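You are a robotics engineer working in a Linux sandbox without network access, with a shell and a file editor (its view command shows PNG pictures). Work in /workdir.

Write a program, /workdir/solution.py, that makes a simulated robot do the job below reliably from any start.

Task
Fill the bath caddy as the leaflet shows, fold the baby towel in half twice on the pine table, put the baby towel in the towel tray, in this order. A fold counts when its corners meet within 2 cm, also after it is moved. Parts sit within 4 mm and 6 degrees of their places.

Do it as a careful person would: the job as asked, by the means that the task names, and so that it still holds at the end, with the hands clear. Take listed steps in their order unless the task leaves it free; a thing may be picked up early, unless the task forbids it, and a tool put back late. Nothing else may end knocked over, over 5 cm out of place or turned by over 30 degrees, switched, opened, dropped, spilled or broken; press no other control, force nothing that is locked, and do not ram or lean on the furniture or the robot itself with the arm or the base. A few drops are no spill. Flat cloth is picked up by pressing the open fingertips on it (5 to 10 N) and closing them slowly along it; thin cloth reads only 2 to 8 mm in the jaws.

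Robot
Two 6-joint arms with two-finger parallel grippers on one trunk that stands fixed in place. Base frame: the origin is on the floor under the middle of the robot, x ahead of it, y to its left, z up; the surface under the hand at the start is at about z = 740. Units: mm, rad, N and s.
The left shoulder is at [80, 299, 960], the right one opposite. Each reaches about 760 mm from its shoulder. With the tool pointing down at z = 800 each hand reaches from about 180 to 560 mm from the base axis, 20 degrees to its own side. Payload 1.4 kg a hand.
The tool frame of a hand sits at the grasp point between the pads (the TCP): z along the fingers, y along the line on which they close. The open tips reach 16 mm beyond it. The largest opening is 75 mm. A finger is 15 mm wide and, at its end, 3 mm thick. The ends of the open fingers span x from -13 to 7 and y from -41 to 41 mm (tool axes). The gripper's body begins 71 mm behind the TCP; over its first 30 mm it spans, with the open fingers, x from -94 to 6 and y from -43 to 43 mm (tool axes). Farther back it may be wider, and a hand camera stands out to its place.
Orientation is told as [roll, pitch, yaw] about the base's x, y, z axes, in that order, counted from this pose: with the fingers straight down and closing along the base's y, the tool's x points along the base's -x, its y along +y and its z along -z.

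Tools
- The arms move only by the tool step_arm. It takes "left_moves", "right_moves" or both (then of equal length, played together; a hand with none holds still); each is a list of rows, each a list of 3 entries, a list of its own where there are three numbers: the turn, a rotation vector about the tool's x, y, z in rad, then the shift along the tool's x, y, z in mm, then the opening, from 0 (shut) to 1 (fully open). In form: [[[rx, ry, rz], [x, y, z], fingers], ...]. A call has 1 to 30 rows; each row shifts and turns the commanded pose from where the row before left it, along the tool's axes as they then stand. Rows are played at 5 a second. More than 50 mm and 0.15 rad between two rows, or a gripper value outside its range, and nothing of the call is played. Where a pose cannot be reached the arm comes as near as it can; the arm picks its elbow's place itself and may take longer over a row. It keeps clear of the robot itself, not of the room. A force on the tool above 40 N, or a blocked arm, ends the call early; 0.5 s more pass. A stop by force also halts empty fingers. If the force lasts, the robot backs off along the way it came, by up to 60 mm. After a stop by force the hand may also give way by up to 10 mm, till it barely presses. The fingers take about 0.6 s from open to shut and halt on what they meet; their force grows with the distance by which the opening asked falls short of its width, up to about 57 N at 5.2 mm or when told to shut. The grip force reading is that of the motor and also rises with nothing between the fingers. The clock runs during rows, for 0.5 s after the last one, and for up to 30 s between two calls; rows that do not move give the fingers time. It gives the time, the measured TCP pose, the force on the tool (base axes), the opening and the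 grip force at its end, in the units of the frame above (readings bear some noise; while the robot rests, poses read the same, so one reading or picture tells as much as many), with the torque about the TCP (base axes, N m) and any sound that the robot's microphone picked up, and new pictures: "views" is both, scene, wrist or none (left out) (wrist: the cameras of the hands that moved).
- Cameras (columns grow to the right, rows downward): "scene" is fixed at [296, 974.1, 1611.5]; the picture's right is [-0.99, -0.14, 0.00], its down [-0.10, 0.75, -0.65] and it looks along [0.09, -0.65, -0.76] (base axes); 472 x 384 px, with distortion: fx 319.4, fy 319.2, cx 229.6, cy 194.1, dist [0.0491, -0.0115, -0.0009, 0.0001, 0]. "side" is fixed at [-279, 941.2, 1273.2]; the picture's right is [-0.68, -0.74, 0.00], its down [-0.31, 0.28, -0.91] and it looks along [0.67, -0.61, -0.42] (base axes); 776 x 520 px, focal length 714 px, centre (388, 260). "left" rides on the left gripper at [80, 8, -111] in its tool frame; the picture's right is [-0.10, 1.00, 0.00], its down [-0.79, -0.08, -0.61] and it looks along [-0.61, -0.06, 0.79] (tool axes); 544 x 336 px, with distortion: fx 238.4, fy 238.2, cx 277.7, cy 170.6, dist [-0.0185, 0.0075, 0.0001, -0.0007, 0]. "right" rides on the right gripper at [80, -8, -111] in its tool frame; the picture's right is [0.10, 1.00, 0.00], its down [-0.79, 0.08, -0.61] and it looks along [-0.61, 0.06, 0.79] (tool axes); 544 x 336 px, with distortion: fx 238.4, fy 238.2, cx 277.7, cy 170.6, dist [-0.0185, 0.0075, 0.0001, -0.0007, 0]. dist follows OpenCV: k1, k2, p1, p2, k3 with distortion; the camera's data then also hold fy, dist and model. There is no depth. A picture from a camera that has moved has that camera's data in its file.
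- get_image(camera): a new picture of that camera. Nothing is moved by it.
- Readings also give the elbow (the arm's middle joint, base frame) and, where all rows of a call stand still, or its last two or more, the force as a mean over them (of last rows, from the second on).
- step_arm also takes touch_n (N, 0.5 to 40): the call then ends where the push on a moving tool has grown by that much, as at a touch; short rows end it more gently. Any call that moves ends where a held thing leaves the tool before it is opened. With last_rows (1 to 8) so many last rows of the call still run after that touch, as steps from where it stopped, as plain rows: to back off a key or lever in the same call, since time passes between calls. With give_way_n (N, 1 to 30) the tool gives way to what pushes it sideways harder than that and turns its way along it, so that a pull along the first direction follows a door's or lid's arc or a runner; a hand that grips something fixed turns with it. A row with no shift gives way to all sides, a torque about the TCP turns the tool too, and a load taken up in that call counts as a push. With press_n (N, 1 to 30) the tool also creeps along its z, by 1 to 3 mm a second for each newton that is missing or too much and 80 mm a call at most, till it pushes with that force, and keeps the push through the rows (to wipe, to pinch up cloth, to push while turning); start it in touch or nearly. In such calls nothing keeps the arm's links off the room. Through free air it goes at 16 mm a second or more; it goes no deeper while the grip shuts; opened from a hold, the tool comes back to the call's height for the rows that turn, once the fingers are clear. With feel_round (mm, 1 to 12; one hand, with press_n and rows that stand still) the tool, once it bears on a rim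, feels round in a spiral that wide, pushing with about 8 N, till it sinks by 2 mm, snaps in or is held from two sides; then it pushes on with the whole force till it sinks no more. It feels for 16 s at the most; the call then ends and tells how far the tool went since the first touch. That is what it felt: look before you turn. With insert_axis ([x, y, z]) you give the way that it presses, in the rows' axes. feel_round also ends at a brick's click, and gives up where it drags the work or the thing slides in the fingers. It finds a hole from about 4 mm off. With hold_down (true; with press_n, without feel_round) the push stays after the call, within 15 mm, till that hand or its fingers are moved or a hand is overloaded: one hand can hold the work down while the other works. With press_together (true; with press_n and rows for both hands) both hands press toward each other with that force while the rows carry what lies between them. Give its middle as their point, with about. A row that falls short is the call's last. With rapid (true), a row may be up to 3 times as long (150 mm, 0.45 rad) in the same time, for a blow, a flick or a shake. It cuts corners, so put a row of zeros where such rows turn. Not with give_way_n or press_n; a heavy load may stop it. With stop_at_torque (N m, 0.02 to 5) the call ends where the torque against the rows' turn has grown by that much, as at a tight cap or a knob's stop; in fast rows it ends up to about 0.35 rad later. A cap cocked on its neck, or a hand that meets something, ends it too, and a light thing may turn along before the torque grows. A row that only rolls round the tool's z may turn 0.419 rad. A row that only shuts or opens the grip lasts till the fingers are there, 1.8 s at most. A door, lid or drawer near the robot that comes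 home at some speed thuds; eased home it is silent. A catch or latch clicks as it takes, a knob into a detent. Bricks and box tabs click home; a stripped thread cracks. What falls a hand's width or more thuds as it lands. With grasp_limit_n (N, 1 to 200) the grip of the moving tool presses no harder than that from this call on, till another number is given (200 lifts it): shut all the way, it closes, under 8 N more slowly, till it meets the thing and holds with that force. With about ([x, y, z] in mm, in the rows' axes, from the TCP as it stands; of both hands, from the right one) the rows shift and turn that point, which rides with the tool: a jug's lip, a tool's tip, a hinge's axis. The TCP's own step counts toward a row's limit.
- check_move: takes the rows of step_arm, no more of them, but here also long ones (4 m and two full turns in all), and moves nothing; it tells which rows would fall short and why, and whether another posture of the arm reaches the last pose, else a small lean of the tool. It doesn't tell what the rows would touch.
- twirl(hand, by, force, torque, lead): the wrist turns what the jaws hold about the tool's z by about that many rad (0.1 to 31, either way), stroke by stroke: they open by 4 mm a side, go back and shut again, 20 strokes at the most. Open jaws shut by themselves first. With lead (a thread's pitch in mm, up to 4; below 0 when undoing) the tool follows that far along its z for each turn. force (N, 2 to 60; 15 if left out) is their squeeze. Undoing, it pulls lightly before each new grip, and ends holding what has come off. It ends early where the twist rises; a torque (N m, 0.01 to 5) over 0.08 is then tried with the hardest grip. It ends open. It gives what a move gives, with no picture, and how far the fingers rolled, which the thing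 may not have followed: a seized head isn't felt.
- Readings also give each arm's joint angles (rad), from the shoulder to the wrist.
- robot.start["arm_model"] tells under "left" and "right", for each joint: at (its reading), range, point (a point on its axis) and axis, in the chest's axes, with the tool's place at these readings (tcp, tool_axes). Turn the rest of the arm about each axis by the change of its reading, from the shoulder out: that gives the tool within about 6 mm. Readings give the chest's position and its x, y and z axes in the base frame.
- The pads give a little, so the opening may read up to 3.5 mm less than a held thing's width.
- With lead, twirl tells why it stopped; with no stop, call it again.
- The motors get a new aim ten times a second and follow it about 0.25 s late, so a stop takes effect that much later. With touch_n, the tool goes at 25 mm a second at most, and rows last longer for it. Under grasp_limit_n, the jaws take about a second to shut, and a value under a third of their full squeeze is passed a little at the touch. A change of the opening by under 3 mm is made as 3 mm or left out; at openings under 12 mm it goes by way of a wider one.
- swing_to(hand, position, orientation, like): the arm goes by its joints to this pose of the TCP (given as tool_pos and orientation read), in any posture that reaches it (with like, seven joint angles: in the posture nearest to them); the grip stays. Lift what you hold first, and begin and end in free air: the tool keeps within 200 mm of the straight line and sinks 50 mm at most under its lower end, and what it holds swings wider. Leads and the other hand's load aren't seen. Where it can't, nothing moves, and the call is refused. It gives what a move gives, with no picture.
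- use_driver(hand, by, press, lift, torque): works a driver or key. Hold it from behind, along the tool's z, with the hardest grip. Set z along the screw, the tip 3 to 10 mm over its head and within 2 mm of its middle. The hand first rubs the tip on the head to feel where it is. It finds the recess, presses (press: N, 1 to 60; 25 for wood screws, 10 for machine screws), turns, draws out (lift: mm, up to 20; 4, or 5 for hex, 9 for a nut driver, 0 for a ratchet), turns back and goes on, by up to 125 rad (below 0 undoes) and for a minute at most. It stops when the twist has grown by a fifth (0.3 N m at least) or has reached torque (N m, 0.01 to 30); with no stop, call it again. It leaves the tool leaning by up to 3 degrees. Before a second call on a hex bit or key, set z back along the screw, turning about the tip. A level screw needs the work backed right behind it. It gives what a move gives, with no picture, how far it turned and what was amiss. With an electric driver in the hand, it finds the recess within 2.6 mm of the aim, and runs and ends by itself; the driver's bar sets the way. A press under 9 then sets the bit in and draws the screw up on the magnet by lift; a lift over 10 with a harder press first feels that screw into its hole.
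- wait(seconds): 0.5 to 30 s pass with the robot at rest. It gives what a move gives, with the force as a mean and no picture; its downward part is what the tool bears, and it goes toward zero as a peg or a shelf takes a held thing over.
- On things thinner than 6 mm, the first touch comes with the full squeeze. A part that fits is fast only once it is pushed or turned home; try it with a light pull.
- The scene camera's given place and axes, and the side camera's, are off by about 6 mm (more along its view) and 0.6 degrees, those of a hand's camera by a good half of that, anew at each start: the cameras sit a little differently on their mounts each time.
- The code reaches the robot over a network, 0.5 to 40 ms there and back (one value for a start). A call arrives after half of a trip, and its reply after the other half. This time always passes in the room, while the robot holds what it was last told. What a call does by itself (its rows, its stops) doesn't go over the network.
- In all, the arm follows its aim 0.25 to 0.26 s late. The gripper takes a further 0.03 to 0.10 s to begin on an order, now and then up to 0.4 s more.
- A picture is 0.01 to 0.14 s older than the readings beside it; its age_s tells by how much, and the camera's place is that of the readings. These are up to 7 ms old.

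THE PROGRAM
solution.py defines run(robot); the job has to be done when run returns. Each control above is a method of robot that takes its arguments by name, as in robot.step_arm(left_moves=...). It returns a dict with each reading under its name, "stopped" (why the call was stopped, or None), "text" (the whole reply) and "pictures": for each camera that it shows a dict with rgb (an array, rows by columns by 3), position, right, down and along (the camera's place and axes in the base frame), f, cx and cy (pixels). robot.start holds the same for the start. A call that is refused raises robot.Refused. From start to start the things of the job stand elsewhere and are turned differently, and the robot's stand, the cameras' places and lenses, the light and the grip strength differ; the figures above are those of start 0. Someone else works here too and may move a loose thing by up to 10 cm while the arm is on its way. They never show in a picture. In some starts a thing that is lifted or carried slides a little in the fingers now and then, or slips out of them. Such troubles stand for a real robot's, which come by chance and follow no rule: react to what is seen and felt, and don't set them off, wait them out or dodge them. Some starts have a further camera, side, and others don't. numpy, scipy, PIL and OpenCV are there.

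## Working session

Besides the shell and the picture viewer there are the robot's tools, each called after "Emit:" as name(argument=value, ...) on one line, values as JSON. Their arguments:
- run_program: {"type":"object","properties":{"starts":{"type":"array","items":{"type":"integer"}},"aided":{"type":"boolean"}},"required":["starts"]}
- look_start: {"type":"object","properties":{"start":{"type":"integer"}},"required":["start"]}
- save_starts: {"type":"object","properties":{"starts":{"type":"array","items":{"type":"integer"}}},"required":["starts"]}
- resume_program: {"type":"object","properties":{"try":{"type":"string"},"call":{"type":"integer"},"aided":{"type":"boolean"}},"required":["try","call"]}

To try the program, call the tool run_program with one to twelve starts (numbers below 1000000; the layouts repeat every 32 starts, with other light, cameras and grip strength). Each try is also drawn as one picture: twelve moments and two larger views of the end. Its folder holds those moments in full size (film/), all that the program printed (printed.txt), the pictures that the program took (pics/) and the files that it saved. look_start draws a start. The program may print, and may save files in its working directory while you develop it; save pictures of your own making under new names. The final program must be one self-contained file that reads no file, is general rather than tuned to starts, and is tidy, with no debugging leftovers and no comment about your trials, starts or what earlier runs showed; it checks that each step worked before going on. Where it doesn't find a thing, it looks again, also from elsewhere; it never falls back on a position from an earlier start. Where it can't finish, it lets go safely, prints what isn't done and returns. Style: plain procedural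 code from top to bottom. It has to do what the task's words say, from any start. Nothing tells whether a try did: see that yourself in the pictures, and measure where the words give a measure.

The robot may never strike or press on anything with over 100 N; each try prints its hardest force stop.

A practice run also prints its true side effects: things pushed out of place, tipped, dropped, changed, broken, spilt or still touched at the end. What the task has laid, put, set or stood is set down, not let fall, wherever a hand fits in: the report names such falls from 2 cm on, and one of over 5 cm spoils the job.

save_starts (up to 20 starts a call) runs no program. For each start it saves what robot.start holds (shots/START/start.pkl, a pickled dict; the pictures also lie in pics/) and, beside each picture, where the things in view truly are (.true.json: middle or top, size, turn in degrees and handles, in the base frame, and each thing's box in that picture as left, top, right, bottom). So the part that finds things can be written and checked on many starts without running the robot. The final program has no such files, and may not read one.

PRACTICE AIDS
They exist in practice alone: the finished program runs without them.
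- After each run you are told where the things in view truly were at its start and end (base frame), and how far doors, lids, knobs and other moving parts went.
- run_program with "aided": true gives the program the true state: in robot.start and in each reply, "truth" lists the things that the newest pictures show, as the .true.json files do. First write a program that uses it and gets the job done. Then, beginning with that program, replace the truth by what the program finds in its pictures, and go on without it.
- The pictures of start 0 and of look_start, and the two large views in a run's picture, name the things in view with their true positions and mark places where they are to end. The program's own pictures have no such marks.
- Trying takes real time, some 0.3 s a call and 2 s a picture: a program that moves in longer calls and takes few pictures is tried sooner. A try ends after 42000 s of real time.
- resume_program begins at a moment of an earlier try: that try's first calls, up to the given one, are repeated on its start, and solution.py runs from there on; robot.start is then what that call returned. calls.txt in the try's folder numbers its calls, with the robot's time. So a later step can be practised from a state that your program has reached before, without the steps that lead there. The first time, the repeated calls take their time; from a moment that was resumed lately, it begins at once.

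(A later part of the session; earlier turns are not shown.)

```bash
cd /workdir; dev/build.sh; cp -r src src_141; sed -n '283,313p' src/p7_towel.py; sed -n '1,112p' src/p1_arm.py; cat src/p2_cam.py
```

```text
built; undefined: []
    hover_over(hold.arms, world, reachable_poses(world, hold, found[0], hold.start), hold.opening)
    views = [look(arm) for arm in hold.arms]
    close = see_edge(views, *found, with_tray(world), 20)
    if close is None or np.linalg.norm(close[0][0] - found[0][0]) > 15:
        raise Trouble("the towel is not where it was")
    if hold.apart:
        hold.offsets = [corner_offset(view, close[0], arm.side, with_tray(world)) for arm, view in zip(hold.arms, views)]
    else:
        tray_in(views[0], world)
    poses, inward = reachable_poses(world, hold, close[0], hold.start), close[0][1][:, 0]
    fingers = finger_spheres(hold.opening)
    gap = clearance(np.c_[placed(fingers[:, :3], poses[-1]), fingers[:, 3]], gather([(world.tray, [TRAY_SOLID])]))
    pressed = press_on(hold.arms, poses, hold.depth, np.clip(8 - gap, 0, 24) * inward)
    hold.astray = -np.mean([miss(arm, *pose, PINCH) for arm, pose in zip(hold.arms, poses)], 0).clip(-5, 5) @ close[0][1]
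    if hold.advance:
        shut_from_outside(hold.arms[0], pressed[0], hold.advance * (inward - 0.2 * UP), hold.opening)
    else:
        set_jaws(hold.arms, 0)
    if any(not hold.least < arm.width < hold.least + 9 for arm in hold.arms):
        raise Trouble("the towel's edge was not caught")
    return close[0]


def carry(world, hold, frame, knots):
    """Take the held edge through knots of a frame. Gives the level way by which each hand stays behind the last one."""
    paths = list(zip(*(reachable_poses(world, hold, frame, knot) for knot in knots)))
    glide(hold.arms, paths, learn=0)
    if any(arm.width < 0.6 * hold.least for arm in hold.arms):
        raise Trouble("the towel slipped out of the fingers")
    return np.array([miss(arm, *path[-1], PINCH) for arm, path in zip(hold.arms, paths)]) * [1, 1, 0]


# ---------------------------------------------------------------- kinematics

DOWNWARD = np.diag([-1.0, 1.0, -1.0])
WRIST_TO_TCP = np.array([44.0, 0.0, 166.3])
FOREARM = np.hypot(60.0, 245.0)
JOINT_LOW = np.array([-1.9, -1.535, 0.035, -1.535, -1.535, -2.059])
JOINT_HIGH = np.array([1.9, 2.059, 3.054, 1.535, 1.535, 2.059])


def rot_x(a):
    c, s = np.cos(a), np.sin(a)
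    return np.array([[1, 0, 0], [0, c, -s], [0, s, c]])


def rot_y(a):
    c, s = np.cos(a), np.sin(a)
    return np.array([[c, 0, s], [0, 1, 0], [-s, 0, c]])


def rot_z(a):
    c, s = np.cos(a), np.sin(a)
    return np.array([[c, -s, 0], [s, c, 0], [0, 0, 1]])


def rot(vector):
    return cv2.Rodrigues(np.array(vector, float))[0]


def rot_vector(R):
    return Rotation.from_matrix(R).as_rotvec()


def unit(vector):
    return vector / np.linalg.norm(vector)


def wrap(a, period=2 * np.pi):
    return (a + period / 2) % period - period / 2


def yaw_of(R):
    return np.arctan2(R[1, 0], R[0, 0])


def compose(a, b):
    return a[0] + a[1] @ b[0], a[1] @ b[1]


def invert(pose):
    return -pose[1].T @ pose[0], pose[1].T


def placed(points, pose):
    return points @ pose[1].T + pose[0]


def tool_axes(yaw, lean=0.0):
    """Fingers closing level, across the direction yaw, with their tips leaning toward it."""
    return rot_z(yaw) @ rot_y(-lean) @ DOWNWARD


def shoulder(arm):
    return np.array([60.0, 300.0 * arm.side, 960.0]) + arm.shift


def as_drawn(arm):
    """The arm without its calibration, as its readings have it."""
    return Record(side=arm.side, shift=np.zeros(3), tilt=np.eye(3))


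def heading(arm, point):
    return np.arctan2(point[1] - 300.0 * arm.side, point[0] - 60.0)


def chain(arm, q):
    """The tool's pose, and a point on and the direction of each joint's axis."""
    base = arm.tilt @ rot_z(q[0])
    upper = base @ rot_y(q[1])
    fore = upper @ rot_y(q[2])
    hand = fore @ rot_y(q[3])
    R = hand @ rot_x(q[4]) @ rot_z(q[5])
    points = shoulder(arm) + np.cumsum(
        [np.zeros(3), base[:, 0] * 20, upper[:, 2] * 264, fore @ [-60, 0, 245], hand[:, 2] * 74, np.zeros(3)], 0)
    axes = np.array([base[:, 2], base[:, 1], base[:, 1], base[:, 1], hand[:, 0], R[:, 2]])
    return points[5] + R @ WRIST_TO_TCP, R, points, axes


def forward(arm, q):
    return chain(arm, q)[:2]


def inverse(arm, p, R):
    """Joint angles for a tool pose, or None beyond the arm's length."""
    w = (p - R @ WRIST_TO_TCP - shoulder(arm)) @ arm.tilt
    turn = np.arctan2(w[1], w[0])
    M = rot_z(-turn) @ arm.tilt.T @ R
    pitch = np.arctan2(M[0, 2], M[2, 2]) % (2 * np.pi)
    N = rot_y(-pitch) @ M
    u, v = np.hypot(w[0], w[1]) - 20 - 74 * np.sin(pitch), w[2] - 74 * np.cos(pitch)
    c = (u * u + v * v - 264 ** 2 - FOREARM ** 2) / (2 * 264 * FOREARM)
    if abs(c) > 1:
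        return None
    bend = np.arccos(c)
    q1 = np.arctan2(u, v) - np.arctan2(FOREARM * np.sin(bend), 264 + FOREARM * np.cos(bend))
    q2 = bend + np.arctan2(60, 245)
    return np.array([turn, q1, q2, pitch - q1 - q2, np.arctan2(-N[1, 2], N[2, 2]), np.arctan2(-N[0, 1], N[0, 0])])


def motors_for(arm, p, R):
    """Motor angles that bring the calibrated tool to a pose, or None."""
    q = inverse(arm, np.asarray(p, float), R)

# ------------------------------------------------------------------- cameras

def view_of(picture):
    u, _, vt = np.linalg.svd(np.array([picture["right"], picture["down"], picture["along"]], float).T)
    return Record(rgb=np.ascontiguousarray(picture["rgb"]), p=np.array(picture["position"], float), R=u @ vt,
                  focal=np.array([picture["f"], picture.get("fy", picture["f"])], float),
                  centre=np.array([picture["cx"], picture["cy"]], float),
                  dist=np.array(picture.get("dist", np.zeros(5)), float),
                  hidden=np.zeros(picture["rgb"].shape[:2], bool))


def project(view, points, pose=None):
    """Pixels of points; those behind or far beside the camera land far outside the picture."""
    p, R = pose or (view.p, view.R)
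    local = (np.reshape(points, (-1, 3)) - p) @ R
    depth = np.maximum(local[:, 2], 1.0)
    x, y = local[:, 0] / depth, local[:, 1] / depth
    k1, k2, p1, p2 = view.dist[:4]
    r2 = np.minimum(x * x + y * y, 2.5)
    k = 1 + k1 * r2 + k2 * r2 * r2
    xy = np.c_[x * (k + 2 * p1 * y.clip(-2, 2) + 2 * p2 * x.clip(-2, 2)) + p2 * r2,
               y * (k + 2 * p1 * y.clip(-2, 2) + 2 * p2 * x.clip(-2, 2)) + p1 * r2]
    return xy.clip(-30, 30) * view.focal + view.centre


def on_level(view, pixels, z):
    """Where the rays through pixels meet the height z."""
    K = np.array([[view.focal[0], 0, view.centre[0]], [0, view.focal[1], view.centre[1]], [0, 0, 1]])
    xy = cv2.undistortPoints(np.reshape(pixels, (-1, 1, 2)).astype(float), K, view.dist)[:, 0]
    rays = np.c_[xy, np.ones(len(xy))] @ view.R.T
    return view.p + rays * ((z - view.p[2]) / np.minimum(rays[:, 2], -0.02))[:, None]


def sample(image, pixels):
    """Values of a float image between its pixels."""
    grid = np.reshape(pixels, (len(pixels), -1, 2)).astype(np.float32)
    values = cv2.remap(image, grid[..., 0], grid[..., 1], cv2.INTER_LINEAR, borderMode=cv2.BORDER_REPLICATE)
    return values.reshape(np.shape(pixels)[:-1] + image.shape[2:])


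def in_sight(view, pixels, border=3):
    height, width = view.hidden.shape
    col, row = np.moveaxis(np.asarray(pixels), -1, 0)
    inside = (col >= border) & (col < width - border) & (row >= border) & (row < height - border)
    return inside & ~view.hidden[row.clip(0, height - 1).astype(int), col.clip(0, width - 1).astype(int)]


def from_above(view, image, centre, size, z, scale):
    """The image as a map of the level z (rows along y, columns along x), and where that is in sight."""
    x, y = np.meshgrid(*(centre[k] + (np.arange(int(size[k] / scale)) - (int(size[k] / scale) - 1) / 2) * scale for k in (0, 1)))
    pixels = project(view, np.stack([x, y, np.full_like(x, z)], -1)).reshape(*x.shape, 2)
    return sample(image, pixels), in_sight(view, pixels, 1)


def gripper_mask(rgb):
    """The pixels of the black gripper, which reaches into the picture from below."""
    soft = cv2.GaussianBlur(rgb, (5, 5), 0).astype(np.float32)
    light, spread = soft.max(2), soft.max(2) - soft.min(2)
    limit = 0.42 * np.percentile(light[:len(light) // 2], 70)
    dark = cv2.morphologyEx(((light < limit) & (spread < 0.45 * limit)).astype(np.uint8), cv2.MORPH_OPEN, np.ones((3, 3)))
    labels = cv2.connectedComponents(dark)[1]
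    counts = np.bincount(labels[-30:, labels.shape[1] // 3:-labels.shape[1] // 3].ravel(), minlength=2)
    return cv2.dilate((labels == counts[1:].argmax() + 1).astype(np.uint8), np.ones((7, 7))) > 0


def look(arm):
    """A new picture of the hand's camera, with its calibrated pose."""
    take_readings(arm, arm.robot.wait(seconds=0.5))
    view = view_of(arm.robot.get_image(camera=arm.hand)["pictures"][arm.hand])
    view.angles, view.tool = gear_angles(arm), tool_pose(arm)
    view.p, view.R = view.tool[0] + view.tool[1] @ arm.mount[0], view.tool[1] @ arm.mount[1]
    view.hidden = gripper_mask(view.rgb)
    return balance(view)


def shifted(pose, change):
    """A pose moved by change: a shift, and a turn in mrad about its own origin."""
    return pose[0] + change[:3], rot(np.multiply(change[3:6], 1e-3)) @ pose[1]


def robust_step(J, residuals, scale, prior, prior_offset, worth=1.0):
    """The Gauss-Newton step under a Cauchy loss, and its information matrix."""
    step = np.zeros(J.shape[1])
    for _ in range(6):
        weights = worth / (1 + ((residuals + J @ step) / scale) ** 2) / scale ** 2
        information = J.T @ (J * weights[:, None])
        step = -np.linalg.solve(information + prior, J.T @ (weights * residuals) + prior @ prior_offset)
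    return step, information


def strongest(profiles, offsets):
    """The place and height of each profile's peak; the height is 0 where it lies at an end."""
    best = profiles.argmax(1)
    k, i = best.clip(1, len(offsets) - 2), np.arange(len(best))
    a, b, c = profiles[i, k - 1], profiles[i, k], profiles[i, k + 1]
    place = offsets[k] + (offsets[1] - offsets[0]) * np.clip((a - c) / (2 * (a - 2 * b + c) - 1e-6), -1, 1)
    return place, np.where(best == k, b, 0)


# ----------------------------------------------------------------- the caddy
# Its frame: the middle of its foot, x toward the small holes, y toward the bottles' row.

CADDY_HOLES = [(-101, 40, 21), (-45, 40, 19.5), (11, 40, 18), (67, 40, 16), (116, 37, 7.25), (116, -35, 8.25)]


def caddy_edges():
    """Points on the caddy's upper edges, the way to their bright side, and the walls that must face away."""
    points, bright, wall = [], [], []
    for x, y, radius in CADDY_HOLES:
        for a in np.linspace(0, 2 * np.pi, 24 if radius > 10 else 14, endpoint=False):
            points.append([x + radius * np.cos(a), y + radius * np.sin(a), 40])
            bright.append([np.cos(a), np.sin(a), 0])
            wall.append(0)
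    for a, b, z, toward, low in [((-133, 71), (133, 71), 40, (0, -1), 0), ((133, -71), (133, 71), 40, (-1, 0), 0),
                                 ((-133, 9), (-133, 71), 40, (1, 0), 0), ((99, -71), (133, -71), 40, (0, 1), 0),
                                 ((-123, 9), (91, 9), 40, (0, 1), 0), ((99, -71), (99, 9), 40, (1, 0), 0),
                                 ((-133, -70.5), (91, -70.5), 33, (0, 1), 1), ((-132.7, -70), (-132.7, -3), 33, (1, 0), 1)]:
        for t in np.linspace(0.06, 0.94, int(np.hypot(*np.subtract(a, b)) / 6.5)):
            points.append([*np.add(np.multiply(a, 1 - t), np.multiply(b, t)), z])
            bright.append([*toward, 0])
            wall.append(low)
    return np.array(points, float), np.array(bright, float), np.array(wall, bool)


CADDY_EDGES = caddy_edges()


def fit_caddy(view, pose, spread, searches, screens=None):
    """Fit the caddy's edges from a guess of its pose, whose six errors are about spread (mm, mrad).
    Gives the pose, the share of the edges in sight that agree, their number and the fit's information."""
    points, bright, low_wall = CADDY_EDGES
    image = cv2.GaussianBlur(view.rgb.min(2).astype(np.float32), (0, 0), 0.7)
    prior = np.diag(np.r_[1 / np.square(spread), 6.0])
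    change = np.zeros(7)
    for search in searches:
        p, R = shifted(pose, change)
        world, toward = points @ R.T + p, bright @ R.T
        pixels = project(view, world)
        along = project(view, world + 0.2 * np.cross(toward, R[:, 2])) - pixels
        along /= np.linalg.norm(along, axis=1)[:, None] + 1e-9
        normal = np.c_[-along[:, 1], along[:, 0]]
        normal *= np.sign(((project(view, world + 0.2 * toward) - pixels) * normal).sum(1))[:, None]
        offsets = np.arange(-search - 1, search + 1.01, 0.25)
        spots = pixels[:, None] + offsets[:, None] * normal[:, None]
        profiles = sum(sample(image, spots + k * along[:, None]) for k in (-1, 0, 1)) / 3
        found, contrast = strongest(profiles[:, 8:] - profiles[:, :-8], offsets[4:-4])
        seen = in_sight(view, pixels, 5) & ~screened(view.p, world, screens) & (~low_wall | (((view.p - world) * toward).sum(1) > 0))
        good = seen & (contrast > 12)
        if good.sum() < 12:
            return pose, 0.0, 0, np.zeros((6, 6))
        columns = [((project(view, points[good] @ Rk.T + pk) - pixels[good]) * normal[good]).sum(1) / 0.05
                   for pk, Rk in (shifted(pose, change + 0.05 * e) for e in np.eye(7)[:6])]
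        J = np.column_stack(columns + [np.ones(good.sum())])
        step, information = robust_step(J, change[6] - found[good], max(search / 4, 0.4), prior, change)
        residuals = change[6] - found[good] + J @ step
        change += step
    information = information[:6, :6] - np.outer(information[:6, 6], information[6, :6]) / (information[6, 6] + 6)
    agree = int((np.abs(residuals) < 0.7).sum())
    return shifted(pose, change), agree / seen.sum(), agree, information


def caddy_candidates(view, centre, size, yaws):
    """Poses at which a map of the picture looks like the caddy's top, best first."""
    white = cv2.GaussianBlur(view.rgb.min(2).astype(np.float32), (0, 0), 0.8)
    chart, seen = from_above(view, white, centre, size, TABLE + 40, 3.0)
    if seen.sum() < 2000:
        return []
    chart = np.where(seen, np.maximum(chart, 0.8 * np.median(chart[seen])), np.median(chart[seen])).astype(np.float32)
    found = []
    for yaw in yaws:
        def corners(points):
            return np.int32((np.array(points) @ rot_z(yaw)[:2, :2].T / 3 + 55) * 16)
        template = np.zeros((111, 111), np.float32)
        cv2.fillPoly(template, [corners([(-133, 71), (133, 71), (133, -71), (-133, -71)])], 0.6, shift=4)
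        cv2.fillPoly(template, [corners([(-133, 71), (133, 71), (133, -71), (99, -71), (99, 9), (-133, 9)])], 1, shift=4)
        for x, y, radius in CADDY_HOLES:
            cv2.circle(template, corners([(x, y)])[0].tolist(), int(radius * 16 / 3), 0, -1, shift=4)
        _, score, _, (col, row) = cv2.minMaxLoc(cv2.matchTemplate(chart, cv2.GaussianBlur(template, (0, 0), 1), cv2.TM_CCOEFF_NORMED))
        xy = centre[:2] + (np.array([col, row]) + 55 - (np.array(chart.shape[::-1]) - 1) / 2) * 3
        found.append((score, (np.r_[xy, TABLE], rot_z(yaw))))
    return [pose for score, pose in sorted(found, key=lambda item: -item[0]) if score > 0.3]


def search_caddy(view, centre, size, yaws, spread):
    """The best fit of the caddy within a part of the table, or None."""
    fits = [fit_caddy(view, pose, spread, (12, 9, 6, 6, 4, 3, 2, 2)) for pose in caddy_candidates(view, centre, size, yaws)[:5]]
    fits = [fit for fit in fits if fit[1] > 0.6 and fit[2] > 110]
    return max(fits, key=lambda fit: fit[2]) if fits else None


# --------------------------------------------------------------- calibration

def solve_calibration(arm, shots, caddy, caddy_spread):
    """Set the joint offsets, the shoulder's shift and tilt and the camera's mount that best explain the
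    caddy's fits in shots. Gives the caddy's pose."""
    drawn = as_drawn(arm)
    working = [inverse(drawn, shoulder(drawn) + [x, 0, -150], tool_axes(0, 0.1)) for x in (300, 400)]
    spreads = np.r_[15, 15, 15, 80, 50, 50, [25] * 3, 7, 11, [3.5] * 3, [6.5] * 3, caddy_spread]
    usual = np.r_[np.zeros(10), -8, np.zeros(9)]

    def adopt(x):
        arm.offsets, arm.shift, arm.tilt = x[:6] * 1e-3, x[6:9], rot(np.r_[x[9:11], 0] * 1e-3)
        arm.mount = shifted(arm.given_mount, x[11:17])
        return shifted(caddy, [x[17], x[18], 0, 0, 0, x[19]])

    def residuals(x):
        p, R = adopt(x)
        out = [(x - usual) / spreads] + [(forward(arm, q + arm.offsets)[0] - forward(drawn, q)[0]) / 7 for q in working]
        for view, seen, weight in shots:
            camera = compose(forward(arm, view.angles + arm.offsets), arm.mount)
            seen_p, seen_R = compose(camera, compose(invert((view.p, view.R)), seen))
            out.append(weight @ np.r_[seen_p - p, 1e3 * rot_vector(seen_R @ R.T)])
        return np.concatenate(out)

    return adopt(least_squares(residuals, np.zeros(20), loss="soft_l1", f_scale=2.0).x)


def calibration_postures(arm, caddy, count):
    """Postures, as unlike each other as can be, from which the hand's camera sees the caddy."""
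    random, found = np.random.default_rng(0), []
    nearest = max(230, np.linalg.norm((caddy[0] - shoulder(arm))[:2]) - 400)
    for _ in range(3000):
        turn = heading(arm, caddy[0])
        R = rot_z(turn) @ rot_y(-random.uniform(-0.1, 0.9)) @ rot_x(random.uniform(-0.35, 0.35)) @ tool_axes(random.uniform(-1.3, 1.3))
        p = caddy[0] + 30 * UP - R @ (random.uniform(nearest, nearest + 180) * np.array([-0.3, 0, 0.95]) + arm.mount[0])
        q = motors_for(arm, p, R)
        camera = p + R @ arm.mount[0]
        if (slack(q) > 0.08 and 1.2 < q[2] < 2.3 and min(p[2], camera[2] - 20) > 925 and 230 < p[0] < caddy[0][0] + 30
                and camera[0] > 190 and (p[1] > 150 if arm.side > 0 else p[1] < 260)):
            found.append(q)
    chosen = [arm.q]
    while found and len(chosen) <= count:
        gaps = np.linalg.norm((np.array(found)[:, None] - chosen) * [2, 1.5, 1, 1, 1.5, 0.6], axis=2).min(1)
        chosen.append(found.pop(gaps.argmax()))
    ordered = [chosen.pop(0)]
    while chosen:
        ordered.append(chosen.pop(int(np.argmin([np.abs(q - ordered[-1]).max() for q in chosen]))))
    return ordered[1:]


def calibrate(arm, caddy, caddy_spread, count):
    """Calibrate the arm from several pictures of the caddy. Gives the caddy's pose."""
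    shots, guess = [], caddy
    for q in calibration_postures(arm, caddy, count + 4):
        swing(arm, q)
        view = look(arm)
        fit = fit_caddy(view, guess, [10, 10, 10, 30, 30, 30], (10, 6, 4, 2, 2)) if len(shots) > 1 else None
        if fit is None or fit[1] < 0.7 or fit[2] < 110:
            fit = search_caddy(view, guess[0], (560, 560), yaw_of(guess[1]) + np.radians([-8, -4, 0, 4, 8]), [30, 30, 25, 90, 90, 90])
        if fit is not None:
            doubt = np.linalg.inv(fit[3] + 1e-6 * np.eye(6)) + np.diag(np.square([0.5, 0.5, 0.4, 1.5, 1.5, 1.5]))
            shots.append((view, fit[0], np.linalg.cholesky(np.linalg.inv(doubt)).T))
            guess = solve_calibration(arm, shots, caddy, caddy_spread)
        if len(shots) == count:
            break
    if len(shots) < 3:
        raise Trouble("the " + arm.hand + " hand's camera did not see the caddy well enough")
    return guess


def find_caddy(arm):
    """Look for the caddy from above, from one place after another."""
    for x, y in [(400, 350), (450, 250), (450, 480), (330, 350), (500, 350)]:
        swing(arm, motors_for(arm, [x, y, 1000], tool_axes(0, 0.1 + max(x - 420, 0) * 0.003)))
        fit = search_caddy(look(arm), np.array([500, y]), (760, 860), np.radians(np.arange(0, 360, 6)), [30, 30, 25, 90, 90, 90])
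        if fit is not None:
            return np.r_[fit[0][0][:2], TABLE], rot_z(yaw_of(fit[0][1]))
    raise Trouble("the caddy was not found")
```

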